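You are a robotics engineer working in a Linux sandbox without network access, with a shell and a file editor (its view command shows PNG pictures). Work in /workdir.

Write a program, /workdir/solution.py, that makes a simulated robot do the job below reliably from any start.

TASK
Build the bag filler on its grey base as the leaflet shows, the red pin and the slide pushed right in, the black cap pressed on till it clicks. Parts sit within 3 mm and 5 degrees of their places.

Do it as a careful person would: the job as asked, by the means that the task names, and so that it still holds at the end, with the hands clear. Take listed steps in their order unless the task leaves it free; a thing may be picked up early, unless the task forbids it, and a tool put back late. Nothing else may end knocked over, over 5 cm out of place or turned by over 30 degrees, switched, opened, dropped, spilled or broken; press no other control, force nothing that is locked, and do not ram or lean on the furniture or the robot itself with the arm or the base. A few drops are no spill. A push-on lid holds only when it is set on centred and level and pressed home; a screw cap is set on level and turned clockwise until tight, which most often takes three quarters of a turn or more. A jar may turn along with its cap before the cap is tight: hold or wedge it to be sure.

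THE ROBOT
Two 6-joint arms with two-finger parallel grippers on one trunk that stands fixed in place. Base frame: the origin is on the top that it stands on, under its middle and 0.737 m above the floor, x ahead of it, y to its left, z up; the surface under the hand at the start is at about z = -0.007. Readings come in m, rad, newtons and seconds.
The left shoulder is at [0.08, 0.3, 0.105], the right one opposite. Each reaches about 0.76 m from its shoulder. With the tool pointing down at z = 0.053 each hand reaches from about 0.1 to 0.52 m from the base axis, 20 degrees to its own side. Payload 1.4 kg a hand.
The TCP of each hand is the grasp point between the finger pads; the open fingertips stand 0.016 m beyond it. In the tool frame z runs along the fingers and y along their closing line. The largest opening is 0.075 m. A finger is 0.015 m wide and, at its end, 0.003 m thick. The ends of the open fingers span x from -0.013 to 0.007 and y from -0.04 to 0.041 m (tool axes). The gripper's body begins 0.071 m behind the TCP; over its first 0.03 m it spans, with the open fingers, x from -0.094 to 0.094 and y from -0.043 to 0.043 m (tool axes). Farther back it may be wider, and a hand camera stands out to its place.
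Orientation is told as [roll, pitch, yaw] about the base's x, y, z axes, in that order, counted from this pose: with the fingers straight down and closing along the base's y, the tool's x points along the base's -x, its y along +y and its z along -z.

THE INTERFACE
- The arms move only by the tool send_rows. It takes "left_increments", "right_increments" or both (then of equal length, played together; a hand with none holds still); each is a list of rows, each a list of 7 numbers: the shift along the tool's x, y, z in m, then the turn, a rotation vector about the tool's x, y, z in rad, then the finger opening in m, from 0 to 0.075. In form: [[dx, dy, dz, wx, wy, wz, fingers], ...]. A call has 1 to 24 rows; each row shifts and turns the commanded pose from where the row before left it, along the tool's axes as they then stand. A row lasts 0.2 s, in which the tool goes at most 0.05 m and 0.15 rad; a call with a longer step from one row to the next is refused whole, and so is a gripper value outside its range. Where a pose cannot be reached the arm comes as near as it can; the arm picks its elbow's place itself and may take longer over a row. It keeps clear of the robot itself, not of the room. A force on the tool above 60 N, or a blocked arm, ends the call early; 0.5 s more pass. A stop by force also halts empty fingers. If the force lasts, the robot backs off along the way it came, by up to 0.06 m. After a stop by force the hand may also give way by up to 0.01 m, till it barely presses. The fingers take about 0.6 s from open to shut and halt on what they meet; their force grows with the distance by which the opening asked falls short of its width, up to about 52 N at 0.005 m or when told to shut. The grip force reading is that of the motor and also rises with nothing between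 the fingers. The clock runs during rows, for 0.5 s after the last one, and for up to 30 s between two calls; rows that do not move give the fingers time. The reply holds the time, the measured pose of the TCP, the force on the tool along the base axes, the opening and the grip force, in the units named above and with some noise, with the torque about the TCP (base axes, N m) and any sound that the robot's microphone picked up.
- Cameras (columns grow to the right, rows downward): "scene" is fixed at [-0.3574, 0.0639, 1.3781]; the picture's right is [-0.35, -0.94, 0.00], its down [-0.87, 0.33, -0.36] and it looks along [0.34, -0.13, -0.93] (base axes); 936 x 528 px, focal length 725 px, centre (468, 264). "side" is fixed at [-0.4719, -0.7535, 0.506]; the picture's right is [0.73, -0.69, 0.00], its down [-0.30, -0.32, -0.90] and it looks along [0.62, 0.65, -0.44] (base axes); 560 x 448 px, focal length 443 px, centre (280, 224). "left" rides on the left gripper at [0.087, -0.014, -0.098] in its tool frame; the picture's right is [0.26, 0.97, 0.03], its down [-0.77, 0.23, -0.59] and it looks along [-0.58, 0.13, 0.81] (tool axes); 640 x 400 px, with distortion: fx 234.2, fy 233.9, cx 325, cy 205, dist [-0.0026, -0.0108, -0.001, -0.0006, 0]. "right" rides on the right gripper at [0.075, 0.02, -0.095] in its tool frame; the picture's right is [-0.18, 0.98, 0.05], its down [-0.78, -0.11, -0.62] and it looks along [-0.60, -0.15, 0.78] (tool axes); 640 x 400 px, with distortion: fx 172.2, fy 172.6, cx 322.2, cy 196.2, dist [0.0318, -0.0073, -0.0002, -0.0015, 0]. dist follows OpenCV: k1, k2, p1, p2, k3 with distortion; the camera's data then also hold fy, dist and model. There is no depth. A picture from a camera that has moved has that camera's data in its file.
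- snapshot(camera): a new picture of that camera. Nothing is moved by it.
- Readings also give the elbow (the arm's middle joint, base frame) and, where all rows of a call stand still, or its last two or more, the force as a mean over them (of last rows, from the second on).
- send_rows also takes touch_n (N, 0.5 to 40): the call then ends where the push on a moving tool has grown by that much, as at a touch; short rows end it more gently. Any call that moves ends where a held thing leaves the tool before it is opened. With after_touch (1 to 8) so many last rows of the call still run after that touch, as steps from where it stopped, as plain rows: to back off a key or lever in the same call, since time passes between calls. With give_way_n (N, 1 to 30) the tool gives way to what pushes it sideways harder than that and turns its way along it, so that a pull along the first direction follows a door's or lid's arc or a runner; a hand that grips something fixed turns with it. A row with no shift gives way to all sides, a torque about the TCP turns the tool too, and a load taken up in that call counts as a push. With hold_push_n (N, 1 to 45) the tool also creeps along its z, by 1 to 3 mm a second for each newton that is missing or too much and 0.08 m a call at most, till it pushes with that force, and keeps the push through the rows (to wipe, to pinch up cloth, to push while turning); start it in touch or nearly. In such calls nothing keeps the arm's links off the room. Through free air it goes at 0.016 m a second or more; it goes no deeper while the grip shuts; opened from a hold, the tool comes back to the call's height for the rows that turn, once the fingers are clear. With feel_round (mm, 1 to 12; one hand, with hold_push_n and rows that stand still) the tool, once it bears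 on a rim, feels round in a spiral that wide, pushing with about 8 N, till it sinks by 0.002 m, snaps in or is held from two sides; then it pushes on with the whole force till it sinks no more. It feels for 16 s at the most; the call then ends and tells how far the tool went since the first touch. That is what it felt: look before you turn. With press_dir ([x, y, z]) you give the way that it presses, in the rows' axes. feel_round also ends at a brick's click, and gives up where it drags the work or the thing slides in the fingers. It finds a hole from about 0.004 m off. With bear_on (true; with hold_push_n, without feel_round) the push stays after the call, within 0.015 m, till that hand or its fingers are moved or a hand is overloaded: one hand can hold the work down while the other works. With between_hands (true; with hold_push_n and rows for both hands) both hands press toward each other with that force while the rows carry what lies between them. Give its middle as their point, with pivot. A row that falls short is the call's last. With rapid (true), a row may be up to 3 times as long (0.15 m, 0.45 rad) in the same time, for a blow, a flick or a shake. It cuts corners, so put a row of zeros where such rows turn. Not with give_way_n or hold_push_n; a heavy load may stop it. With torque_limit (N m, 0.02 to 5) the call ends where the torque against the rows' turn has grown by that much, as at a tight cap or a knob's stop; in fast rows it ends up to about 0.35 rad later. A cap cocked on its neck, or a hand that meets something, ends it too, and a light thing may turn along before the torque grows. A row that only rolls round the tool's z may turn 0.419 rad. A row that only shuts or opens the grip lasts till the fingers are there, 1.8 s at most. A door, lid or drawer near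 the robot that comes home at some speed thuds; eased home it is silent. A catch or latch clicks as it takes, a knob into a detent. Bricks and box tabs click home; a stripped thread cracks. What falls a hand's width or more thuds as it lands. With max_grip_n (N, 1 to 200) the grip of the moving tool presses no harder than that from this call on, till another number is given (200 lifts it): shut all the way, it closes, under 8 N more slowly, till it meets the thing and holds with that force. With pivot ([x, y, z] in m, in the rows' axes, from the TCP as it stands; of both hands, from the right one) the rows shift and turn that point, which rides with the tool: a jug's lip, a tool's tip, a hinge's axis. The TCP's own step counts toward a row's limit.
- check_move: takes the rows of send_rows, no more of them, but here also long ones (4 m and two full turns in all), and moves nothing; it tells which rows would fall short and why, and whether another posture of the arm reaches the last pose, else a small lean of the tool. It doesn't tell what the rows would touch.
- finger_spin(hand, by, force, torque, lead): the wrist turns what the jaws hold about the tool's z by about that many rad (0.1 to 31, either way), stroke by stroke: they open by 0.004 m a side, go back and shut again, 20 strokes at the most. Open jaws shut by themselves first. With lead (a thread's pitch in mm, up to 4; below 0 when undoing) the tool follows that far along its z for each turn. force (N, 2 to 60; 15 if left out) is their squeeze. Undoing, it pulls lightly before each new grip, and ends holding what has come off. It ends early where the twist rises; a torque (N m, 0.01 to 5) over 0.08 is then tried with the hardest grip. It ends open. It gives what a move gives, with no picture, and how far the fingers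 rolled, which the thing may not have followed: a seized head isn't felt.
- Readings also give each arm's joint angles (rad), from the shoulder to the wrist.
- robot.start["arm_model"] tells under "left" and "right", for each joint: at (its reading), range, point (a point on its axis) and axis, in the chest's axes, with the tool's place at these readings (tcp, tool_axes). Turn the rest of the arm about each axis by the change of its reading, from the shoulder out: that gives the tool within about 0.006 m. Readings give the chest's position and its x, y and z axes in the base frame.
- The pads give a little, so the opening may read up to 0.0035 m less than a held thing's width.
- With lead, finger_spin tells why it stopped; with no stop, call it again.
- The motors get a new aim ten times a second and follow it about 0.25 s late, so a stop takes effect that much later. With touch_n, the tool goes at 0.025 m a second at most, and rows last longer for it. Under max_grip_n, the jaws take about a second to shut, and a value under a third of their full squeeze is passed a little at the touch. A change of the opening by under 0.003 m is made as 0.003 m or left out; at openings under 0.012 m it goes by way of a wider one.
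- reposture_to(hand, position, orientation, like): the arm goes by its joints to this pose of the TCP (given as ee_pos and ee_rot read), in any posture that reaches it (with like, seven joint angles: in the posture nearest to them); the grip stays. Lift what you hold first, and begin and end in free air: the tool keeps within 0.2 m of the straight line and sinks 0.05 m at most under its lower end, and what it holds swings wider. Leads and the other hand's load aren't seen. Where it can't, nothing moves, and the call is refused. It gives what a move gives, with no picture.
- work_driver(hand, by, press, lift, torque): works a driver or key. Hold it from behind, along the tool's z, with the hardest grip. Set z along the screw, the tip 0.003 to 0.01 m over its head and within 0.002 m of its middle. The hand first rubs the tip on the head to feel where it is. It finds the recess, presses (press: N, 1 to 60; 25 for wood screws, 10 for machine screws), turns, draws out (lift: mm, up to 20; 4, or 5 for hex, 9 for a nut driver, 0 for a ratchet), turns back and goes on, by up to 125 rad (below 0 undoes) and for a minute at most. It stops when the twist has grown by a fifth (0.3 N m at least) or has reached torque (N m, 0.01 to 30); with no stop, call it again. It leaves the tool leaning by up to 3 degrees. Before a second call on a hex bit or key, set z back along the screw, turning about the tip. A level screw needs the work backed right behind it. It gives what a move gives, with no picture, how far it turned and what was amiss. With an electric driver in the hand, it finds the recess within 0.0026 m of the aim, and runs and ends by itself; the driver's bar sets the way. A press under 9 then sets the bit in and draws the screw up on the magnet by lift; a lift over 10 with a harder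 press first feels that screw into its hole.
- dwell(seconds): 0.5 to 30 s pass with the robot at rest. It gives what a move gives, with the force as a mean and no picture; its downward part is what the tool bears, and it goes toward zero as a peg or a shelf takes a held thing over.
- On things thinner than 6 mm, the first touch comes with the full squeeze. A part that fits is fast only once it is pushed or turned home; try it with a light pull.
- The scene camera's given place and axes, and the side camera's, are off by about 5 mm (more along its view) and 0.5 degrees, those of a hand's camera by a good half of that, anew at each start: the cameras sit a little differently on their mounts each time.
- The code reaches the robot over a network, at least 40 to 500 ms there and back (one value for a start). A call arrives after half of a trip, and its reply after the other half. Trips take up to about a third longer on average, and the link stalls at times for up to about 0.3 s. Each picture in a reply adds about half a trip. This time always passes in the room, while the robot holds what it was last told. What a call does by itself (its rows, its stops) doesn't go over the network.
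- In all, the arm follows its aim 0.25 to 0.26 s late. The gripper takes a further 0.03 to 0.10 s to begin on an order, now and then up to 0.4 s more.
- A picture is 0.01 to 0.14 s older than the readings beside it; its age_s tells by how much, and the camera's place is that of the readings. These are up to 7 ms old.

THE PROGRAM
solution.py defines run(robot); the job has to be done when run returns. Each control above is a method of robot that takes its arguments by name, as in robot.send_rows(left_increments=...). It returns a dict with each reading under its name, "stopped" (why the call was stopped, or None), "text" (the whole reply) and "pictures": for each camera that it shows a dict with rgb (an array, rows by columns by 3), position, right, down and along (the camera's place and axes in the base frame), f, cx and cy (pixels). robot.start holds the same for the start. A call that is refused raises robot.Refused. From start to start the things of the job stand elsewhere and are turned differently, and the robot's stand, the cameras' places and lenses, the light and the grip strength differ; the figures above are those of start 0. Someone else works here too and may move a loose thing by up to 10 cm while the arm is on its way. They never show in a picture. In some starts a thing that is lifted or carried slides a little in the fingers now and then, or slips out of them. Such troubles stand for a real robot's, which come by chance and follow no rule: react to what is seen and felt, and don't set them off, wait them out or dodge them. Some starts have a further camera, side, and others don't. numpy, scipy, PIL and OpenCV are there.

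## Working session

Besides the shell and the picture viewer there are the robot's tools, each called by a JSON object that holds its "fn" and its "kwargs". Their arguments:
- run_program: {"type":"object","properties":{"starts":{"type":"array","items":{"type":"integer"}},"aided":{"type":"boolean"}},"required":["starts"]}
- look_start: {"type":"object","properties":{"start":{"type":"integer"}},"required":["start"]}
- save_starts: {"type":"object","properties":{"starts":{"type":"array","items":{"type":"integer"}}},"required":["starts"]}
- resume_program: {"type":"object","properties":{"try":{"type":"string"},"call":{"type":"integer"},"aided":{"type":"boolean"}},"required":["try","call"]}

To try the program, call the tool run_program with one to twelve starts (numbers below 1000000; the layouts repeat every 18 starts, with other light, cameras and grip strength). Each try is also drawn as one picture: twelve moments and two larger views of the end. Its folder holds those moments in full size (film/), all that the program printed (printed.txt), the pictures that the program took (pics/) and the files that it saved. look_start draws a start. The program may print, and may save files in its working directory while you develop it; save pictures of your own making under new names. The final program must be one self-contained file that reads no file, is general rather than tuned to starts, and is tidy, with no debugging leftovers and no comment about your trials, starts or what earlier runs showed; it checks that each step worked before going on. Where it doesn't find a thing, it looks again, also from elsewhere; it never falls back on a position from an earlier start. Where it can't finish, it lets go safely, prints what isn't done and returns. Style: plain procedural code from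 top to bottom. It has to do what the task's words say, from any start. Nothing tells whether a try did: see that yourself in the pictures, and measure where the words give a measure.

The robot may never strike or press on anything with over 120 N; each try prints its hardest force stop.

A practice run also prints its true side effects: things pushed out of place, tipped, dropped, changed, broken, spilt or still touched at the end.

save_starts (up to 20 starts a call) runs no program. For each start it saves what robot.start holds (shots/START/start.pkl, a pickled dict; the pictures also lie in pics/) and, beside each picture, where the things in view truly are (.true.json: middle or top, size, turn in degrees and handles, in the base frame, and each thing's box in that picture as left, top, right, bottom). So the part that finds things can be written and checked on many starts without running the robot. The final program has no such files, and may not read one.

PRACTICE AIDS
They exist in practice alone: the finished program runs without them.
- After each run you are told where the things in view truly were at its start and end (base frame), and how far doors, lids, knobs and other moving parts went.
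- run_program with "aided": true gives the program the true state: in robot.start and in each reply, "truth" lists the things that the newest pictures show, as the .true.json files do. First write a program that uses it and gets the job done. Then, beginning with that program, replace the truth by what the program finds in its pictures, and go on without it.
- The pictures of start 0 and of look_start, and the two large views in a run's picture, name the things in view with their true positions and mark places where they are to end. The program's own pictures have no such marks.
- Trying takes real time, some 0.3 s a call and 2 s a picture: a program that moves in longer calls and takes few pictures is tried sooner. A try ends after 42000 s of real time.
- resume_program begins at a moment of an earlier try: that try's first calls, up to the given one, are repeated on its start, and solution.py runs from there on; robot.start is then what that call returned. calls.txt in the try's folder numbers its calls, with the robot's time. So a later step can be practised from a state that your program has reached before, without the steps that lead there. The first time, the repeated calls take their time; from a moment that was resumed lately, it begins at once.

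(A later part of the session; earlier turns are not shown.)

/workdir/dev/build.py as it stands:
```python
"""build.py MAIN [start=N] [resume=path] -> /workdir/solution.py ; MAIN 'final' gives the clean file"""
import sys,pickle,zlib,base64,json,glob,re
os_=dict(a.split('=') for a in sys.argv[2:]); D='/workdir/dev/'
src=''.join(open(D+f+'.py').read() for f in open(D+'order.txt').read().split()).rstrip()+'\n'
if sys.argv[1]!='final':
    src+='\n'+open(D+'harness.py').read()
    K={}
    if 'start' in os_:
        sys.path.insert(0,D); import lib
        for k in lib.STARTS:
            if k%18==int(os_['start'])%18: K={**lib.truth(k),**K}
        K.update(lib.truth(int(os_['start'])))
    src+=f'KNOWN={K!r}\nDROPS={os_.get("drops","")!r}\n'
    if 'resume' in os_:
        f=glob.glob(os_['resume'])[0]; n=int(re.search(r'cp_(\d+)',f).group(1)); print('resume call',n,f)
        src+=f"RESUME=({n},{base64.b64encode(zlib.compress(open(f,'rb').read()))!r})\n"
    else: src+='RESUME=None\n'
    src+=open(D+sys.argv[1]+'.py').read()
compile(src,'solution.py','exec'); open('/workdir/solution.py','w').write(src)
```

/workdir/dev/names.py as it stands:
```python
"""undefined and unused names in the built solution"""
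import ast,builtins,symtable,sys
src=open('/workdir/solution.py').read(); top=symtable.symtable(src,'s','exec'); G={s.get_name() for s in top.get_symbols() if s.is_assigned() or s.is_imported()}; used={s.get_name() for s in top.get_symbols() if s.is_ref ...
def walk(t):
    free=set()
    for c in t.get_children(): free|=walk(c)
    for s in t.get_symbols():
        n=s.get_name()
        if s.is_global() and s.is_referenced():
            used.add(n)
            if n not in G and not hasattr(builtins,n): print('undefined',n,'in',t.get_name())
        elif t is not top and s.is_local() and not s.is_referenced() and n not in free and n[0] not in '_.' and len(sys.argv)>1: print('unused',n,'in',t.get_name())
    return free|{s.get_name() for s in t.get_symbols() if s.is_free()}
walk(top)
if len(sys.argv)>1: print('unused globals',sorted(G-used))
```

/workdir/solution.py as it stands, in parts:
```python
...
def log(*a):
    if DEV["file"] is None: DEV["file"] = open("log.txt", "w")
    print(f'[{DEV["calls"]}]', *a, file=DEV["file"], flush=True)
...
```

```bash
cd /workdir/dev; cat p11_steps.py
```

```text
# ---------------------------------------------------------------- taking and setting down

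PADS = np.array([0, 0, 0.008])


def rest_on(world, name, parent, pose, deviations):
    """Makes the thing ride on the parent, and takes in that it lies in this pose there, within the deviations."""
    attach(world, name, parent)
    learn(world, errors_of(name), between(world["value"][name], pose), deviations)


def squeeze(world, hand, name, grip):
    """Shuts the fingers on the part, which centres it between them. Tells whether they hold it."""
    set_jaws(world, hand, 0.0)
    if not -4 * MM < world["opening"][hand] - grip["width"] < 3 * MM:
        return False
    attach(world, name, hand)
    world["held width"] = world["opening"][hand]
    doubt(world, name, spread(0.7, 3, 0.7, 4, 1.5, 4), PADS)
    held = world["value"][name]
    grip_now = held @ grip["pose"]
    rows = np.array([np.r_[0, 1, 0, np.cross(PADS - held[:3, 3], (0, 1, 0))], np.eye(6)[3], np.eye(6)[5]])
    learn(world, rows @ errors_of(name), np.array([-apply(grip_now, PADS)[1], -grip_now[2, 1], grip_now[0, 1]]), [0.4 * MM, 0.015, 0.015])
    return True


def see_held(world, views, name):
    """Finds how the part lies between the fingers, where it may have slid. Tells whether the pictures show it."""
    fall = DOWN @ where(world, world["parent"][name])[:3, :3] * [1, 0, 1]
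    doubt(world, name, spread(0.7, 0.15, 0.7, 0.4, 2, 0.4), PADS)
    slid = [unsure(world, name, spread(3.5, 0.3, 3.5, 1, 7, 1), far * MM * fall, PADS) for far in (2, 14, 27)]
    return recognise(world, views, [name], slid)


def soundly_held(world, name, plan):
    """Whether both pads still bear on the part."""
    pads = np.array([(0, side * plan["grip"]["width"] / 2, 0.009) for side in FINGER])
    return (abs(world["opening"][plan["hand"]] - plan["grip"]["width"]) < 4 * MM
            and distance(BODY[name], apply(inv(world["value"][name]), pads)).max() < 3 * MM)


def clings(world, hand, name, held):
    """Whether the part, which was held in this pose, has stayed on one of the opened fingers."""
    view, matches = see(world, hand), []
    for side in FINGER:
        trial, moved = at_readings(world, world["read"]), side * (world["opening"][hand] - world["held width"]) / 2
        believe(trial, name, hand, shift(0, moved, 0) @ held, spread(1, 1, 1, 1.5, 1.5, 1.5))
        matches.append(fit(trial, view, shapes_of([name]))[0])
    log(" clings?", np.array(matches) * 100, fit(world, view, shapes_of([name]))[0] * 100)
    return max(matches) > 0.58 and max(matches) > fit(world, view, shapes_of([name]))[0] + 0.15


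def let_go(world, hand, opening, parent="table"):
    """Eases the arm, opens the hand and draws it back. A part that comes along is put back and wiped off the finger."""
    name, start = held_by(world, hand), where(world, hand)
    held = world["value"].get(name)
    send(world, hand, np.array([world["read"][hand]] * 2))
    if name:
        attach(world, name, parent)
        doubt(world, name, spread(1, 1, 1, 1.5, 1.5, 1.5))
    set_jaws(world, hand, opening)
    glide(world, hand, where(world, hand) @ BACK, 0.012, 0.4)
    for force in (18, 24, 30):
        if not (name and clings(world, hand, name, held)):
            break
        glide(world, hand, start, 3 * MM, 0.3)
        exert(world, hand, [start] * 12, np.outer(np.sin(np.linspace(0, np.pi, 12)), force * DOWN), PADS, 0.5)
        glide(world, hand, start @ BACK, 0.012, 0.4)


def approach(world, hand, pose, opening):
    """Travels to a little above the pose, so that the arm's sag does no harm. Tells whether it got there."""
    joints = joints_for(root(world, hand), pose)
    return reachable(world, hand, joints) and any(travel(world, hand, joints - raised * np.eye(6)[1], opening)
                                                  for raised in (0.04, 0.015))


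def pick(world, name, plan):
    """Takes the part as planned and lifts it. Tells whether the hand has it."""
    hand, grip, parent = plan["hand"], plan["grip"], world["parent"][name]
    world["value"][name] = world["value"][name] @ plan["twist"]
    if not approach(world, hand, where(world, name) @ grip["pose"] @ BACK, grip["opening"]):
        return False
    for back in (0.045, 0.022):
        glide(world, hand, where(world, name) @ grip["pose"] @ shift(0, 0, -back), 4 * MM)
        if not recognise(world, [see(world, hand)], [name], [unsure(world, name, spread(6, 6, 0.5, 0.5, 0.5, 5))]):
            glide(world, hand, where(world, name) @ grip["pose"] @ BACK, 8 * MM)
            return False
    if glide(world, hand, where(world, name) @ grip["pose"], pace=0.3) and squeeze(world, hand, name, grip):
        plan["origin"], start = where(world, name), where(world, hand)
        glide(world, hand, shift(plan["lift"]) @ start, 8 * MM, 0.3)
        if see_held(world, [see(world, hand)], name):
            return True
        glide(world, hand, shift(0.05 * plan["lift"]) @ start, 3 * MM, 0.2)
    let_go(world, hand, grip["opening"], parent)
    return False


def bring(world, name, hand, pose):
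    """Carries the part to the pose, and looks on the way whether it has slid. Tells whether it is there."""
    park(world, OTHER[hand])
    for raised in (0.13, 0):
        joints = joints_for(root(world, hand), pose @ inv(world["value"][name])) - raised * np.eye(6)[1]
        there = reachable(world, hand, joints) and travel(world, hand, joints)
        if there and raised:
            see_held(world, [see(world, hand)], name)
    return there


def set_down(world, name, plan):
    """Puts the held part on the planned spot, or on another, or back where it came from, or else on what is under it."""
    hand, lift = plan["hand"], UP * 0.04
    for spots in (plan["spots"], free_spots(world, name), plan["origin"][None], free_spots(world, name, True)):
        spot = destination(world, name, plan, spots, lift) if len(spots) else None
        if spot is not None and bring(world, name, hand, shift(0.7 * lift) @ spot):
            see_held(world, [see(world, hand)], name)
            tool = spot @ inv(world["value"][name])
            glide(world, hand, shift(0, 0, 0.012) @ tool)
            exert(world, hand, [shift(0, 0, z * MM) @ tool for z in np.linspace(10, -4, 8)], shake=FADING / 2)
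            return let_go(world, hand, plan["grip"]["opening"])
    for _ in range(5):
        gap = room(world, hand, true_joints(world, hand)[None], carried_by(world, hand, 0.075), surroundings(world))[0]
        glide(world, hand, shift(0, 0, -max(gap, 0)) @ where(world, hand), 5 * MM)
    let_go(world, hand, plan["grip"]["opening"])
    lose(world, name, "had to be set down where it was")


# ---------------------------------------------------------------- putting a part in its place

def mouth_of(world, name, plan):
    """The pose of the part's leading end as it begins to enter, and how deep it goes in from there while it is held."""
    part, goal, way = PARTS[name], goal_of(world, name), way_out(world, name)
    entry = goal @ plan["short"]
    depth = part["depth"] - (entry - goal)[:3, 3] @ way
    return shift(way * depth) @ entry @ shift(part["tip"]), depth


def tool_for(world, name, plan, height):
    """The tool pose that holds the part's leading end so far out from the mouth of its place."""
    return shift(way_out(world, name) * height) @ mouth_of(world, name, plan)[0] @ inv(world["value"][name] @ shift(PARTS[name]["tip"]))


def height_over(world, name, plan):
    """How far the part's leading end is out from the mouth of its place."""
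    return (apply(where(world, name), PARTS[name]["tip"]) - mouth_of(world, name, plan)[0][:3, 3]) @ way_out(world, name)


def sight(world, name, plan):
    """Looks at the held part and at its place with both hands' cameras. Tells whether both are where they should be."""
    hand = plan["hand"]
    glide(world, hand, tool_for(world, name, plan, 0.7 * HOVER), 3 * MM)
    views = [see(world, hand)]
    seen = int(see_work(world, views[0]))
    for _ in range(2 - seen):
        mouth, depth = mouth_of(world, name, plan)
        points = mouth[:3, 3] + np.outer([-0.005, 0.015], way_out(world, name))
        across = unit(np.cross((where(world, views[0]["camera"]) - mouth)[:3, 3], UP))
        seated = tool_for(world, name, plan, -depth)
        avoid = (gripper(seated, 0.075) + gripper(seated @ BACK, 0.075) + [(BODY[name], goal_of(world, name))]
                 + [(CAMERA, pose @ world["mount"][hand]) for pose in (seated, seated @ BACK)])
        view = look_at(world, [OTHER[hand]], points, [across + 0.4 * UP, -across + 0.4 * UP], 0.15, avoid)
        if view and see_work(world, view):
            views, seen = [view] + views, seen + 1
    if not seen:
        locate(world, "base")
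        return False
    return see_held(world, views, name) and missed_by(world, hand, tool_for(world, name, plan, 0.7 * HOVER)) < 0.03


def insert(world, name, plan, attempt):
    """Enters one edge of the leaning part, draws it against the wall, rights it and works it in. Tells whether it is."""
    hand, part, way = plan["hand"], PARTS[name], way_out(world, name)
    mouth, depth = mouth_of(world, name, plan)
    grip = world["value"][name] @ shift(part["tip"])
    sides = part["sides"] @ where(world, "base")[:3, :3].T * np.sign(part["reach"])
    toward = sides[np.argsort(sides @ (mouth[:3, 3] - shoulder(hand)))[attempt % len(sides)]]
    axis, offset = np.cross(way, toward) * np.sign(part["reach"]) * part["lean"], part["lean"] * 0.033

    def poses(start, end, count):
        """From one to another height, shift toward the wall and share of the lean."""
        return [nudged(mouth, np.r_[way * up + toward * aside, axis * lean]) @ inv(grip)
                for up, aside, lean in np.linspace(start, end, count)]

    above = abs(part["reach"]) * part["lean"] + 4 * MM
    if not glide(world, hand, poses((above, -offset, 1), (0, 0, 0), 1)[0], 0.8 * MM):
        log(" unsteady", off_goal(world, name))
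        return False
    log(" hover", off_goal(world, name))
    down, drag, point, rising = -2.5 * way, 0.6 * toward, grip[:3, 3], np.linspace(0, 1, 8)[:, None]
    exert(world, hand, poses((above, -offset, 1), (-4 * MM, -offset, 1), 10), shake=0.8)
    log(" touch", off_goal(world, name))
    if part["lean"]:
        level = height_over(world, name, plan)
        exert(world, hand, poses((level - 2 * MM, -offset, 1), (level - MM, MM, 1), 8), (0.6 * down + drag) * rising, point, 0.8)
        log(" drag ", off_goal(world, name))
        level = height_over(world, name, plan)
        exert(world, hand, poses((level - MM, MM, 1), (level - 2 * MM, 0.5 * MM, -0.15), 12), 0.8 * down + drag, point, 0.8)
        log(" erect", off_goal(world, name))
    for force in (0.4, 1, 2, 4):
        level = height_over(world, name, plan)
        end = max(level - 0.03 if level < -3 * MM else level - 6 * MM, -depth - MM)
        exert(world, hand, poses((level - MM, 0, 0), (end, 0, 0), 12), force * down, point, 0.8)
        if name == "pin":
            see_work(world, see(world, hand))
        log(" push ", off_goal(world, name), world["reply"][hand + "_wrist_force"])
        gained = level - height_over(world, name, plan)
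        if level - gained < 1 * MM - depth or (gained < 1 * MM and level > -3 * MM):
            break
    exert(world, hand, [where(world, hand)] * 6, 0.6 * down, point, FADING[2:] / 2)
    log(" relax", off_goal(world, name))
    return level - gained + depth < min(8 * MM, 0.6 * depth)


def deliver(world, name, plan):
    """Puts the held part in its place and lets go of it; where this grip won't do, it is set down instead."""
    hand = plan["hand"]
    for attempt in range(0 if len(plan["spots"]) else 5):
        entry = destination(world, name, plan, *entries(world, name))
        if entry is None or not soundly_held(world, name, plan):
            log("grip won't do", entry is None)
            break
        plan["short"] = inv(goal_of(world, name)) @ entry
        hover = tool_for(world, name, plan, HOVER)
        if missed_by(world, hand, hover) > 0.025 and not bring(world, name, hand, hover @ world["value"][name]):
            log("not brought")
            break
        if sight(world, name, plan):
            if insert(world, name, plan, attempt):
                return let_go(world, hand, plan["grip"]["opening"], PARTS[name]["parent"])
            out = way_out(world, name) * (HOVER - height_over(world, name, plan))
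            glide(world, hand, shift(out) @ where(world, hand), 6 * MM, 0.2)
    log("set down")
    if "short" in plan:
        world["failed"][hand].append(tool_for(world, name, plan, -mouth_of(world, name, plan)[1]))
    set_down(world, name, plan)


# ---------------------------------------------------------------- checking a part and pushing it home

def misfit(world, name):
    """How far the part is out of its place, in shares of what may pass."""
    part, pose, goal, middle = PARTS[name], where(world, name), goal_of(world, name), BODY[name]["middle"]
    offsets = inv(goal @ part["turns"]) @ pose
    offset = offsets[np.trace(offsets, axis1=1, axis2=2).argmax()]
    angles = between(np.eye(4), offset)[3:5 if len(part["turns"]) > 4 else 6]
    limits = (2.6 - np.abs(part["push"]) * (1.0 if part["force"] else 0.6)) * MM
    return max(np.abs((apply(offset, middle) - middle) / limits).max(), np.linalg.norm(angles) / np.radians(4))


def inspect(world, name, views, slack):
    """Finds how the part lies at its place. Tells whether the pictures show it there."""
    views = [view for view in views if view and see_work(world, view)]
    raised = where(world, PARTS[name]["parent"])[:3, :3].T @ way_out(world, name) * PARTS[name]["depth"] / 2
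    return bool(views) and recognise(world, views, [name], [unsure(world, name, slack), unsure(world, name, 2 * slack, raised)])


def side_view(world, name, hands):
    """A picture of the part from across the way that it is pushed in."""
    sides = (where(world, "base") @ about_z(2 if name in ("pin", "slide") else 8))[:, :3, 0] + 0.6 * UP
    button = apply(where(world, name), PARTS[name]["button"] + np.outer([0, 0.008], PARTS[name]["push"]))
    return look_at(world, hands, button if PARTS[name]["force"] else outline_of(world, name), sides, 0.13 + BODY[name]["radius"] / 2)


def press_options(world, hand, name, wrists):
    """For each set of wrist angles: the cost of pushing with them, the fingers' touching point, and the joint angles at
    the end and at the start of the push."""
    part = PARTS[name]
    start, end = apply(where(world, name), part["button"]), apply(goal_of(world, name), part["button"])
    direction = goal_of(world, name)[:3, :3] @ part["push"]
    swing = np.arctan2(*(end - shoulder(hand))[1::-1])
    axes = tool_pose(root(world, hand), np.c_[np.tile([swing, 0, 0], (len(wrists), 1)), wrists])[:, :3, :3]
    inward = direction @ axes
    tips = (np.tanh(inward * [5, 5, 0]) * [6, 2.5, 0] + [0, 0, 16]) * MM
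    joints = joints_for(root(world, hand), np.array([pose_of(axes, point - (axes @ tips[..., None])[..., 0])
                                        for point in (end, start - 0.02 * direction)]))
    leads = torques_for(hand, joints[0], tips, part["force"] * direction) / STIFFNESS
    spare = joint_room(np.array([joints[0], joints[1], joints[0] + leads]) - joint_error(world, hand)).min(0)
    costs = (2 * (1 - inward[:, 2]) + 6 * np.abs(leads[:, 3:]).sum(1) + 8 * np.abs(leads[:, :3]).sum(1)
             + 3 * np.maximum(0.25 - spare, 0) + ((joints[0] / [4, 3, 9, 9, 2.5, 3.5]) ** 2).sum(1))
    return np.where((spare > 0.04) & (inward[:, 2] > 0.3), costs, np.inf), tips, joints


def plan_press(world, hand, name):
    """The best way for the shut fingertips to push the part home: its cost, the tool's last pose, the touching point."""
    carried, plan = hand_balls(world, hand, 0.0), {"hand": hand, "cost": np.inf}
    wrists = world["dice"].uniform([0.1, -1.3, -1.8], [2.4, 1.3, 1.8], (6000, 3))
    for width in (0.12, 0.04, 0):
        costs, tips, joints = press_options(world, hand, name, wrists)
        best = np.argsort(costs)[:min(900, np.isfinite(costs).sum())]
        if not len(best):
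            break
        tools = tool_pose(root(world, hand), joints[0, best])
        free = np.minimum(*[room(world, hand, stage[best], carried, surroundings(world, [name])) for stage in joints])
        beside = gaps([(BODY[name], goal_of(world, name))], apply(tools, carried[carried[:, 2] < 0.005, :3]), 0.0)
        costs = costs[best] + 2 * shortage(free, 0.012) + failure_costs(world, hand, tools)
        costs[np.minimum(free, beside) < 2 * MM] = np.inf
        if costs.min() < plan["cost"]:
            plan.update(cost=costs.min(), tool=tools[costs.argmin()], tip=tips[best[costs.argmin()]])
        wrists = wrists[best[costs.argmin()]] + world["dice"].normal(0, width, (500, 3)) * [1, 1, 2]
    return plan


def press(world, name, plan, force):
    """Pushes the part home with the shut fingertips, harder and harder, until it clicks or the force is reached.

    Tells whether the push could be made as planned."""
    part, hand, axes, tip = PARTS[name], plan["hand"], plan["tool"][:3, :3], plan["tip"]
    direction = goal_of(world, name)[:3, :3] @ part["push"]

    def touching(pose, gap):
        return pose_of(axes, apply(pose, part["button"]) - axes @ tip - gap * direction)

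    if not (park(world, OTHER[hand]) and approach(world, hand, touching(where(world, name), 0.02), 0.0)):
        log("no press")
        return False
    glide(world, hand, shift(0, 0, 4 * MM) @ touching(where(world, name), 0.015), 4 * MM)
    view = see(world, hand)
    see_work(world, view)
    recognise(world, [view], [name])
    start, end = touching(where(world, name), 0.005), touching(goal_of(world, name), 0)
    if missed_by(world, hand, start) > 0.03 or not glide(world, hand, start, 0.8 * MM):
        log("press unsteady")
        return False
    before = 0
    log(" press", hand, plan["cost"], direction @ axes, between(end, where(world, hand)) * U)
    amiss = exert(world, hand, nudged(start, np.linspace(0, 1, 12)[:, None] * between(start, end)), shake=0.8)
    while before < force and not amiss and not world["clicked"]:
        log("   ", before, between(end, where(world, hand)) * U, world["reply"][hand + "_wrist_force"])
        forces = np.linspace(before, min(before + (8 if before < 30 else 4), force), 6)
        amiss, before = exert(world, hand, [end] * 6, np.outer(forces, direction), tip, 0.5), forces[-1]
    log("   ", before, between(end, where(world, hand)) * U, world["reply"][hand + "_wrist_force"])
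    if not amiss:
        exert(world, hand, [end] * 6, np.outer(np.linspace(before, 0, 6), direction), tip)
    glide(world, hand, shift(0, 0, 5 * MM) @ touching(goal_of(world, name), 0.025), 8 * MM)
    along = np.abs(part["pose"][:3, :3] @ part["push"])
    believe(world, name, part["parent"], part["pose"], spread(*(0.7 + 2 * along), 1, 1, 1))
    doubt(world, "base", spread(1, 1, 0, 0, 0, 0.7))
    return not amiss


def push_home(world, name):
    """Presses the part until it clicks, if it is the cap, or else is seen to be right in. Tells whether it is."""
    part = PARTS[name]
    along, rear = np.abs(part["pose"][:3, :3] @ part["push"]), (part["button"] + BODY[name]["middle"]) / 2
    for attempt in range(4):
        aside = np.cross(apply(inv(goal_of(world, name)) @ where(world, name), rear) - rear, part["push"])
        plan = min([plan_press(world, hand, name) for hand in HANDS], key=lambda option: option["cost"])
        if np.linalg.norm(aside) > 6 * MM or not np.isfinite(plan["cost"]):
            log("no push", aside, plan["cost"])
            break
        if not press(world, name, plan, part["force"] + 1.5 * attempt):
            world["failed"][plan["hand"]].append(plan["tool"])
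        seen = inspect(world, name, [side_view(world, name, HANDS)], spread(*(0.5 + 4 * along), 1, 1, 1))
        log("pressed", off_goal(world, name), misfit(world, name))
        if world["clicked"] if name == "cap" else seen and misfit(world, name) < 0.85 + 0.2 * attempt:
            return True
    return False


def seat(world, name, hands, leeway):
    """Checks the part at its place, first from where these hands are, and pushes it home where it has to be.

    Tells whether it sits right."""
    slack, pushed = spread(2, 4, 2, 2, 2, 2) if name == "pin" else spread(4, 4, 4, 6, 6, 6), PARTS[name]["force"] > 0
    doubt(world, "base", spread(0.7, 0.7, 0, 0, 0, 0.3))
    seen = inspect(world, name, [see(world, hand) for hand in hands], slack)
    for hand in HANDS:
        log("let go", seen, off_goal(world, name), misfit(world, name))
        if not seen or (misfit(world, name) > 1 and not pushed):
            doubt(world, name, slack / 4)
            seen |= inspect(world, name, [side_view(world, name, [hand])], slack)
    if name == "cap" and world["clicked"]:
        return True
    if not seen:
        forget(world, name)
    return seen and (push_home(world, name) if pushed else misfit(world, name) < leeway)
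```

```bash
cd /workdir/dev; cat p12_main.py; cat m6.py
```

```text
# ---------------------------------------------------------------- the job

def plan_step(world, name):
    """The part to move next and the plan for that: this one, or first a loose one that is much in its way."""
    seed = world["dice"].integers(1000)
    plan = plan_carry({**world, "dice": np.random.default_rng(seed)}, name)
    ends = np.array([where(world, name), goal_of(world, name)])[:, :3, 3]
    options = [(plan["cost"], name, plan)]
    for other in loose_parts(world) if plan["cost"] > 7.5 else ():
        if other != name and gaps([(BODY[other], where(world, other))], ends, 0.0, 0.2) < 0.11:
            without = {**at_readings(world, world["read"]), "dice": np.random.default_rng(seed)}
            forget(without, other)
            cost = plan_carry(without, name)["cost"] + 1
            if cost < plan["cost"]:
                aside = plan_carry(world, other, ends)
                options.append((cost + 0.3 * aside["cost"], other, aside))
    return min(options, key=lambda option: option[0])[1:]


def move_on(world, name):
    """Takes one part, and puts it in its place, on a spot for a better grip, or out of this one's way.

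    Tells whether it stayed in the fingers. One that slips out over its place is taken to have fallen into it."""
    moved, plan = plan_step(world, name)
    log(moved, plan["hand"], f'cost {plan["cost"]:.1f}', "spots", len(plan["spots"]), inv(plan["grip"]["pose"])[:3, 3] * 1e3, plan["grip"]["pose"][:3, 2], plan["grip"]["pose"][:3, 1])
    part, hand, tool, kept = PARTS[name], plan["hand"], where(world, moved) @ plan["twist"] @ plan["grip"]["pose"], True
    try:
        if np.isfinite(plan["cost"]) and park(world, OTHER[hand]) and pick(world, moved, plan):
            deliver(world, moved, plan)
        else:
            world["failed"][hand].append(tool)
    except RuntimeError as trouble:
        print(trouble)
        log(trouble)
        kept, off = False, np.linalg.norm((where(world, name) - goal_of(world, name))[:2, 3])
        if moved == name and off < 0.03 + part["depth"] * (name == "pin"):
            believe(world, name, part["parent"], part["pose"], spread(2, 2, 2, 3, 3, 3))
            world["doubtful"].discard(name)
    if moved != name:
        locate(world, moved)
    return kept


def build_in(world, name):
    """Works at the part until it sits in its place. Tells whether it does."""
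    part = PARTS[name]
    world.update(failed={hand: [] for hand in HANDS}, clicked=False)
    for attempt in range(12):
        if world["parent"][name] == "table":
            check_table(world)
            if not known(world, "base") or not locate(world, name):
                return False
            if name == "column" and not find_hole(world):
                continue
        kept = move_on(world, name)
        if world["parent"][name] != "table" and seat(world, name, HANDS if kept else (), min(1 + 0.15 * attempt, 1.6)):
            rest_on(world, name, part["parent"], part["pose"], spread(1, 1, 0.5, 0.7, 0.7, 1))
            world["built"].append(name)
            return True
    return False


def still_home(world, name):
    """Looks again whether a built part sits in its place, and puts it right if it doesn't. Tells whether it does."""
    part = PARTS[name]
    slack = spread(*(3 * np.abs(part["pose"][:3, :3] @ part["push"])), 0, 0, 0) if part["force"] else spread(4, 4, 2, 4, 4, 5)
    for hands, leeway in ((HANDS, 1), (["left"], 1.2), (["right"], 1.4)):
        believe(world, name, part["parent"], part["pose"], spread(0.7, 0.7, 0.4, 0.7, 0.7, 0.7) + slack / 3 * bool(part["force"]))
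        if inspect(world, name, [side_view(world, name, hands)], slack) and misfit(world, name) < leeway:
            log("still", name, off_goal(world, name), misfit(world, name))
            return True
        log("NOT still", name, off_goal(world, name), misfit(world, name))
        if part["force"]:
            return push_home(world, name)
    world["built"].remove(name)
    forget(world, name)
    return build_in(world, name)


def build(world):
    """Does the job. Gives the names of the parts that are not in place."""
    for name in survey(world):
        print(f"the {name} was not found at first")
    for name in PARTS:
        if not (known(world, "base") and build_in(world, name) and (name != "pin" or still_home(world, "dish"))):
            return [name for name in PARTS if name not in world["built"]]
    return [name for name in ("pin", "slide") if not still_home(world, name)]


def run(robot):
    world = new_world(robot)
    undone = build(world)
    for hand in HANDS:
        if not park(world, hand):
            rise(world, hand)
    print("not in place: " + ", ".join(undone) if undone else "the bag filler is built")
_run, _build_in, _survey, _new_world, _find, _locate, _find_hole = run, build_in, survey, new_world, find, locate, find_hole
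def build_in(world, name):
    if name in world["built"]: return True
    checkpoint(world, name)
    if name == DEV.get("until"): raise SystemExit
    return _build_in(world, name)
def survey(world):
    if RESUME:
        for h in HANDS:
            if held_by(world, h): let_go(world, h, 0.033)
        return []
    r = _survey(world); log("survey", r, [np.degrees(world["value"][h + " error"]) for h in HANDS], world["value"]["table"][2, 3] * 1e3); return r
def new_world(robot):
    DEV["world"] = restored(robot) if RESUME else _new_world(robot); return DEV["world"]
def find(world, name, *a, **k):
    m = DEV.get("mute"); DEV["mute"] = 1; t = _time.time(); q = _find(world, name, *a, **k); DEV["mute"] = m
    log(" find", name, f"{q:.2f} {_time.time() - t:.0f}s", where(world, name)[:3, 3] * 1e3); return q
def locate(world, name, *a):
    r = _locate(world, name, *a)
    if not r: log(" locate FAILED", name)
    return r
def find_hole(world):
    r = _find_hole(world); log(" hole", r); return r
def run(robot):
    try:
        _run(Logged(robot))
    except BaseException:
        import traceback; log(traceback.format_exc()); print("CRASH")
    for c in robot.start["pictures"]:
        if c not in HANDS: Logged(robot).snapshot(camera=c)
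    checkpoint(DEV["world"], "end"); finish()
_send = send
def send(world, hand, aims):
    name = held_by(world, hand); plan = DEV.get("drops", {}).get(name)
    if plan:
        if plan[0] < len(aims):
            k = plan.pop(0) + 1
            if _send(world, hand, aims[:k]): return "stopped"
            log("DROP", name, (where(world, name) - goal_of(world, name))[:3, 3] * 1e3)
            world["robot"].send_rows(**{hand + "_increments": [[0] * 6 + [min(0.075, world["opening"][hand] + 0.016)]] * 2})
            _send(world, hand, np.array([world["aim"][hand]] * 3)); aims = aims[k - 1:]
        else: plan[0] -= len(aims)
    return _send(world, hand, aims)
_run2 = run
def run(robot):
    dice = np.random.default_rng(1 if RESUME else int(abs(robot.start["pictures"]["scene"]["position"][0]) * 1e6))
    DEV["drops"] = {n: [int(dice.integers(8, 34)) for _ in range(DROPS.split(",").count(n))] for n in PARTS}
    _run2(robot)
```

```bash
cd /workdir/dev; python3 - <<'E'
s=open('build.py').read()
s=s.replace("compile(src,","else: src=''.join(l for l in src.splitlines(True) if not l.lstrip().startswith('log('))\ncompile(src,")
open('build.py','w').write(s)
E
python3 build.py final; python3 names.py; grep -n "off_goal\|\bU\b\| log(" ../solution.py; wc ../solution.py; awk 'length>130' ../solution.py | wc -l; cat p0_head.py p1_solids.py p2_parts.py
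```

```text
  2192  15726 119062 ../solution.py
10
"""Builds the bag filler: dish, column, pin, head, cap, spout, slide, cover, hopper and lid, in the leaflet's order."""
import re
from functools import lru_cache

import cv2
import numpy as np
from scipy.sparse.csgraph import dijkstra
from scipy.spatial import ConvexHull, cKDTree
from scipy.spatial.transform import Rotation

MM = 0.001


# ---------------------------------------------------------------- poses

def turn(axis, angle):
    """Pose that turns about the x, y or z axis (0, 1, 2); many angles give many poses."""
    return pose_of(Rotation.from_rotvec(np.multiply.outer(angle, np.eye(3)[axis])).as_matrix())


def shift(x, y=None, z=None):
    return pose_of(np.eye(3), x if y is None else (x, y, z))


def pose_of(axes, origin=(0, 0, 0)):
    pose = np.tile(np.eye(4), np.broadcast_shapes(np.shape(axes)[:-2], np.shape(origin)[:-1]) + (1, 1))
    pose[..., :3, :3], pose[..., :3, 3] = axes, origin
    return pose


def inv(pose):
    return np.linalg.inv(pose)


def apply(pose, points):
    """Points in outer axes; for many poses, a list of points for each."""
    if pose.ndim > 2:
        return points @ np.swapaxes(pose[..., :3, :3], -1, -2) + pose[..., None, :3, 3]
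    return np.asarray(points) @ pose[:3, :3].T + pose[:3, 3]


def batches(count, size):
    return [slice(first, first + size) for first in range(0, count, size)]


def unit(vectors):
    return vectors / np.maximum(np.linalg.norm(vectors, axis=-1, keepdims=True), 1e-12)


def nudged(pose, step):
    """The pose shifted by step[:3] and turned about its own origin by step[3:], in outer axes."""
    return pose_of(Rotation.from_rotvec(step[..., 3:]).as_matrix() @ pose[..., :3, :3], pose[..., :3, 3] + step[..., :3])


def between(pose, other):
    """The step that nudges pose into other."""
    turned = Rotation.from_matrix(other[..., :3, :3] @ np.swapaxes(pose[..., :3, :3], -1, -2))
    return np.concatenate([other[..., :3, 3] - pose[..., :3, 3], turned.as_rotvec()], -1)


# ---------------------------------------------------------------- solids

def box(x0, x1, y0, y1, z0, z1):
    return np.array([[x, y, z] for x in (x0, x1) for y in (y0, y1) for z in (z0, z1)], float)


def frame(x, y, inner_x, inner_y, wall, z0, z1):
    """Four walls round an opening with the given half widths."""
    a, b = inner_x + wall, inner_y + wall
    return [box(x - a, x - inner_x, y - b, y + b, z0, z1), box(x + inner_x, x + a, y - b, y + b, z0, z1),
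            box(x - a, x + a, y - b, y - inner_y, z0, z1), box(x - a, x + a, y + inner_y, y + b, z0, z1)]


def ring(centre, radius, axis=2, spacing=2.0, start=0.0, end=2 * np.pi):
    """Points and tangents along a circle."""
    count = int(max(10 * (end - start) / (2 * np.pi), radius * (end - start) / spacing) + 1.37)
    angle = start + (end - start) * (np.arange(count) + 0.5) / count
    u, v = np.eye(3)[(axis + 1) % 3], np.eye(3)[(axis + 2) % 3]
    cos, sin = np.cos(angle)[:, None], np.sin(angle)[:, None]
    return np.add(centre, radius * (cos * u + sin * v)), cos * v - sin * u


def line(a, b, spacing=2.0):
    """Points and tangents along a straight edge."""
    a, b = np.asarray(a, float), np.asarray(b, float)
    count = int(np.linalg.norm(b - a) / spacing + 0.87) or 1
    return a + (b - a) * ((np.arange(count) + 0.5) / count)[:, None], np.tile(unit(b - a), (count, 1))


def thinned(points, spacing):
    return points[np.unique(np.round(points / spacing), axis=0, return_index=True)[1]]


def solid(blocks=(), turned=(), marks=(), spacing=2.0, plain=False):
    """A body of convex blocks (corner lists) and turned pieces (x, y, outline of radius and height).

    Sizes are given in mm. Marks are further visible edges with the way they face; plain blocks show no edges."""
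    planes, edges = [], []
    for corners in blocks:
        faces = np.unique(ConvexHull(corners).equations.round(9), axis=0)
        planes.append(faces)
        on = np.abs(corners @ faces[:, :3].T + faces[:, 3]) < 1e-4
        edges += [line(corners[i], corners[j], spacing) for j in range(len(corners)) for i in range(j)
                  if (on[i] & on[j]).sum() > 1]
    cones = []
    for x, y, outline in turned:
        for (r0, z0), (r1, z1) in zip(outline, outline[1:] + outline[:1]):
            if r0 > 0:
                edges.append(ring((x, y, z0), r0, 2, spacing))
            if r0 > 0 or r1 > 0:
                cones.append((x, y, r0, z0, r1, z1 + 1e-3 * (z1 == z0)))
    most = max([len(p) for p in planes] + [1])
    body = {"planes": np.array([np.resize(p, (most, 4)) for p in planes]).reshape(-1, most, 4) * [1, 1, 1, MM],
            "cones": np.array(cones).reshape(-1, 6) * MM, "spacing": spacing * MM,
            "turned": [(np.array([x, y]) * MM, np.array(outline) * MM) for x, y, outline in turned]}
    points, tangents, outward = np.zeros((3, 0, 3))
    if not plain:
        points, tangents = np.vstack([e[0] for e in edges]) * MM, np.vstack([e[1] for e in edges])
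        u = unit(np.cross(tangents, [0.31, 0.53, 0.79]))
        angle = np.arange(24)[:, None, None] * np.pi / 12
        around = np.cos(angle) * u + np.sin(angle) * np.cross(tangents, u)
        free = distance(body, (points + 0.3 * MM * around).reshape(-1, 3)).reshape(24, -1) > 0
        keep = (np.abs(free.sum(0) - 12) > 1) & (free.sum(0) > 2)
        keep[[max(pair) for pair in cKDTree(points).query_pairs(0.3 * MM)]] = False
        points, tangents, outward = points[keep], tangents[keep], unit((around * free[..., None]).sum(0))[keep]
    body["points"] = np.vstack([points] + [m[0] * MM for m, _ in marks])
    body["tangents"] = np.vstack([tangents] + [m[1] for m, _ in marks])
    body["outward"] = np.vstack([outward] + [np.broadcast_to(facing, m[0].shape) for m, facing in marks])
    hull = [c for c in blocks] + [ring((x, y, z), r, 2, r / 3 + 1)[0] for x, y, outline in turned for r, z in outline]
    body["corners"] = np.vstack(hull) * MM
    body["skin"] = thinned(np.vstack(list(blocks) + [e[0] for e in edges]), 4 * spacing) * MM
    body["middle"] = (body["corners"].min(0) + body["corners"].max(0)) / 2
    body["radius"] = np.linalg.norm(body["corners"] - body["middle"], axis=1).max()
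    scattered = np.random.default_rng(0).uniform(body["corners"].min(0), body["corners"].max(0), (20000, 3))
    body["inside"] = scattered[distance(body, scattered) < 0]
    return body


def distance(body, points):
    """Signed distance of points from the body, a little too small near the corners of blocks."""
    result = np.full(len(points), np.inf)
    for planes in body["planes"]:
        height = planes[:, :3] @ points.T + planes[:, 3:]
        result = np.minimum(result, height.max(0))
    for centre, outline in body["turned"]:
        r, z = np.linalg.norm(points[:, :2] - centre, axis=1), points[:, 2]
        nearest, inside = np.full(len(points), np.inf), np.zeros(len(points), bool)
        for (r0, z0), (r1, z1) in zip(outline, np.roll(outline, -1, 0)):
            if r0 > 0 or r1 > 0:
                t = np.clip(((r - r0) * (r1 - r0) + (z - z0) * (z1 - z0)) / ((r1 - r0) ** 2 + (z1 - z0) ** 2), 0, 1)
                nearest = np.minimum(nearest, np.hypot(r - r0 - t * (r1 - r0), z - z0 - t * (z1 - z0)))
                if z0 != z1:
                    inside ^= ((z0 > z) != (z1 > z)) & (r < r0 + (z - z0) * (r1 - r0) / (z1 - z0))
        result = np.minimum(result, np.where(inside, -nearest, nearest))
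    return result


def first_hit(body, eye, rays):
    """How far along each ray from the eye the body begins, in lengths of that ray; inf where it is missed."""
    result = np.full(len(rays), np.inf)
    along = rays @ (body["middle"] - eye)
    near = ((body["middle"] - eye) ** 2).sum() - along ** 2 / (rays ** 2).sum(1) < body["radius"] ** 2 * 1.05
    if not near.any():
        return result
    rays, hit = rays[near], result[near]
    with np.errstate(divide="ignore", invalid="ignore"):
        if len(body["planes"]):
            rate = body["planes"][..., :3] @ rays.T + 1e-15
            t = -(body["planes"] @ np.r_[eye, 1])[..., None] / rate
            enter, leave = np.where(rate < 0, t, 0).max(1), np.where(rate > 0, t, np.inf).min(1)
            hit = np.where(enter < leave, enter, np.inf).min(0)
        if len(body["cones"]):
            x, y, r0, z0, r1, z1 = body["cones"].T[..., None]
            slope = (r1 - r0) / (z1 - z0)
            r, dr = r0 + slope * (eye[2] - z0), slope * rays[:, 2]
            a = rays[:, 0] ** 2 + rays[:, 1] ** 2 - dr ** 2
            b = (eye[0] - x) * rays[:, 0] + (eye[1] - y) * rays[:, 1] - r * dr
            root = np.sqrt(b ** 2 - a * ((eye[0] - x) ** 2 + (eye[1] - y) ** 2 - r ** 2))
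            for t in ((-b - root) / a, (-b + root) / a):
                z = eye[2] + t * rays[:, 2]
                hit = np.minimum(hit, np.where((t > 0) & ((z - z0) * (z - z1) <= 0), t, np.inf).min(0))
    result[near] = hit
    return result


def all_edges(body, eye):
    """Points, tangents and outward directions of the sharp edges and of the round outlines seen from the eye."""
    points, tangents, outward = [body["points"]], [body["tangents"]], [body["outward"]]
    for x, y, r0, z0, r1, z1 in body["cones"]:
        normal = unit(np.array([z1 - z0, r0 - r1]))
        if normal[0] > 0.05:
            cos = (normal[0] * r0 + normal[1] * (z0 - eye[2])) / (normal[0] * np.hypot(eye[0] - x, eye[1] - y) + 1e-9)
            for side in (-1, 1) if abs(cos) < 1 else ():
                angle = np.arctan2(eye[1] - y, eye[0] - x) + side * np.arccos(cos)
                c, s = np.cos(angle), np.sin(angle)
                p, t = line((x + r0 * c, y + r0 * s, z0), (x + r1 * c, y + r1 * s, z1), body["spacing"])
                points.append(p)
                tangents.append(t)
                outward.append(np.tile([normal[0] * c, normal[0] * s, normal[1]], (len(p), 1)))
    return np.vstack(points), np.vstack(tangents), np.vstack(outward)


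def unhidden(eye, points, things):
    """Which of the points the eye sees past the things, a list of (body, pose)."""
    seen = np.ones(len(points), bool)
    for body, pose in things:
        seen[seen] = first_hit(body, (eye - pose[:3, 3]) @ pose[:3, :3], (points[seen] - eye) @ pose[:3, :3]) > 1
    return seen


# ---------------------------------------------------------------- the things, in mm, each in its own frame

UP, DOWN = np.array([0.0, 0, 1]), np.array([0.0, 0, -1])


DISH_QUARTER = [np.array([(0, 0, 0), (41, 0, 0), (41, 20, 0), (37, 24, 0), (0, 24, 0),
                          (0, 0, 4), (44.6, 0, 4), (44.6, 21.5, 4), (38.5, 27.6, 4), (0, 27.6, 4)])] + [
    np.array([(x - inner * (x > 0), y - inner * (y > 0), z) for x, y in ends for inner in (0, 1) for z in (4, 19.9)])
    for ends in (((0, 27.6), (38.5, 27.6)), ((38.5, 27.6), (44.6, 21.5)), ((44.6, 21.5), (44.6, 0)))]


def dish_edges(height, inset, facing):
    """The dish's rounded outline at one height; it faces outward where no other way is given."""
    radius, edges = 9.7 - inset, []
    for quarter, (x, y) in enumerate(((1, 1), (-1, 1), (-1, -1), (1, -1))):
        edges.append(ring((35.3 * x, 18.3 * y, height), radius, 2, 2, quarter * np.pi / 2, (quarter + 1) * np.pi / 2))
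    for s in (-1, 1):
        edges.append(line((35.3 * s, (inset - 28) * s, height), (-35.3 * s, (inset - 28) * s, height))[:2])
        edges.append(line(((45 - inset) * s, 18.3 * s, height), ((45 - inset) * s, -18.3 * s, height))[:2])
    return [(edge, unit(edge[0] * [1, 2, 0]) if facing is None else facing) for edge in edges]


def finger(side):
    """A finger, with its inner face at y = 0."""
    blade = [(-6, 0, 16), (6.5, 0, 16), (-6, 2.5, 16), (6.5, 2.5, 16), (-45, 0, -34), (6.7, 0, -14), (6.7, 7.5, -14),
             (-29, 7.5, -14), (6.7, 0, -34), (6.7, 15, -34), (-45, 13, -34)]
    root = [(-45, 0, -34), (6.7, 0, -34), (6.7, 15, -34), (-45, 13, -34), (7, 22.5, -51), (7, 28, -62), (7, 3, -62),
            (-70, 0, -62), (-70, 26, -62), (-60, 0, -52)]
    edges = [((-5.4, 0, 16), (-45.6, 1.3, -33.6)), ((6.5, 1.6, 16), (6.7, 7.1, -14)),
             ((6.7, 7.1, -14), (7.1, 22.2, -51.2)), ((7.1, 22.2, -51.2), (1.2, 28.1, -61)),
             ((-5.4, 0, 16), (6.5, 1.6, 16))] + [((1.2, 28.1, -61), (6.5, 5.1, -63.2))] * (side < 0)
    flip = np.array([1, side, 1])
    return solid([blade * flip, root * flip, box(-91, -60, 0, 24, -66, -58) * flip], plain=True,
                 marks=[(line(a * flip, b * flip, 2.5), (20, 0, -20)) for a, b in edges])


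SHEET = [(-210, -96, 0), (210, -96, 0), (210, 52, 263), (-210, 52, 263)]
BODY = {
    "base": solid([box(-84.5, 84.5, -81.5, 81.5, 0.8, 11.2)] + frame(-55, 35, 10.3, 10.3, 5.5, 12, 60)
                  + frame(20, -42, 46, 29, 3, 12, 15.3), spacing=3,
                  marks=[(ring((-55, 35 + 15.8 * s, 34), 3.6, 1), (0, s, 0)) for s in (-1, 1)]),
    "dish": solid([slab * s for s in ((1, 1, 1), (-1, 1, 1), (1, -1, 1), (-1, -1, 1)) for slab in DISH_QUARTER],
                  plain=True, marks=dish_edges(20, 0.3, UP) + dish_edges(1.7, 1.7, None)),
    "column": solid([box(-10, 10, -10, 10, 0, 158), box(-15, 15, -15, 15, 100.6, 107.2)],
                    [(0, 0, [(0, 158), (5, 158), (5, 168), (0, 168)])],
                    marks=[(ring((0, 10 * s, 22), 3.6, 1), (0, s, 0)) for s in (-1, 1)]),
    "pin": solid(turned=[(0, 0, [(0, 0), (9, 0), (9, 15.3), (2.8, 15.3), (2.8, 50), (1, 54), (0, 54)])], spacing=1.5),
    "head": solid(frame(0, 0, 10.2, 10.2, 5.2, 22.2, 60)
                  + [box(15.4, 42.6, -9, 9, 22.2, 50), box(42.6, 108, -45, 47, 22.2, 31.8),
                     box(42.6, 50.3, -45, 47, 31.8, 52.5), box(100.3, 108, -45, 47, 31.8, 52.5),
                     box(63, 87.6, -45, -38.5, 0, 22.2), box(63, 87.6, -57, -45, 0, 7)],
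                  [(75.3, -77.2, [(17.8, 0), (26, 0), (26, 7), (17.8, 7)])]
                  + [(75.3 + x, 0, [(0, 52.5), (2.3, 52.5), (2.3, 62), (0, 64)]) for x in (-28.8, 28.8)], spacing=2.5),
    "cap": solid(turned=[(0, 0, [(0, 0), (14, 0), (14, 12), (11.6, 14), (0, 14)])], spacing=1.5),
    "spout": solid(turned=[(0, 0, [(14, 0), (16, 0), (16, 34), (27, 34), (27, 54), (24, 54), (24, 44.3), (14, 34.5)])]),
    "slide": solid([box(-24.2, 24.2, -45.6, 69, 0, 20.4), box(-29, 29, -57, -45.6, 0, 20.4),
                    box(-13.3, 13.3, -56.6, -45.6, 20.4, 42)],
                   marks=[(ring((0, 0, 20.4), 17.6), UP), (ring((0, 0, 0), 17.6), DOWN)]),
    "cover": solid([box(-36, 36, -30, 30, 0, 5.1)], [(0, 0, [(21.5, 5.1), (23.6, 5.1), (23.6, 22), (21.5, 22)])],
                   marks=[(ring((x, 0, 5.1), radius), UP) for x, radius in ((0, 18.9), (-28.7, 2.8), (28.7, 2.8))]),
    "hopper": solid(turned=[(0, 0, [(18.4, 0), (20.2, 0), (20.2, 23.5), (48, 58), (48, 84), (45.3, 84), (45.3, 59.6), (18.4, 24.2)])],
                    spacing=3),
    "lid": solid(turned=[(0, 0, [(0, 0), (42, 0), (42, 6.3), (49, 6.3), (49, 9.5), (9.5, 10), (9.9, 28), (0, 28)])],
                 spacing=2.5),
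    "board": solid([box(-110, 110, -140, 140, 0, 8), box(-54, 56, -21, 39, 8, 30), box(-82, -60, -108, -78, 8, 22)]
                   + frame(-71, 103, 10.8, 10.8, 7.2, 8, 30), spacing=6),
    "leaflet": solid([np.array([(x, y, z) for x in (-210, 210) for y, z in ((-96, 0), (52, 263), (96, 0))], float)],
                     marks=[(line(a, b, 5), (0, -9, 4)) for a, b in zip(SHEET, SHEET[1:] + SHEET[:1])], plain=True, spacing=10),
}
WEIGHT = {"column": 2.5, "head": 8.0, "slide": 1.3, "cover": 0.6, "hopper": 0.8, "dish": 0.6}
FINGER = {side: finger(side) for side in (-1, 1)}
PALM = solid([box(-96, 8, -50, 50, -92, -62), box(-77, -11, -33, 33, -200, -92)], plain=True, spacing=10)
CAMERA = solid([box(-20, 20, -20, 20, -25, 15)], plain=True, spacing=10)
ARM_LINKS = [solid([box(*sides)], plain=True, spacing=10) for sides in (
    (-40, 55, -45, 45, -110, 35), (-38, 38, -50, 50, -30, 300), (-45, 285, -44, 44, 15, 100), (-35, 118, -45, 45, -48, 98))]
STAND = [(solid(blocks, turned, plain=True, spacing=20), np.eye(4)) for blocks, turned in (
    ([], [(0, 0, [(0, -10), (54, -10), (54, 50), (42, 55), (42, 115), (0, 115)])]),
    ([np.vstack([box(-28, 18, -22, 22, 100, 101), box(-180, -128, -22, 22, 540, 541)])], []),
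    ([box(-170, -55, -60, 60, 600, 715), box(-180, -128, -22, 22, 540, 600)], []),
    *[([box(20, 100, y - 105, y + 105, -10, 22), box(20, 100, y - 42, y + 42, 22, 70)], []) for y in (-300, 300)])]
```

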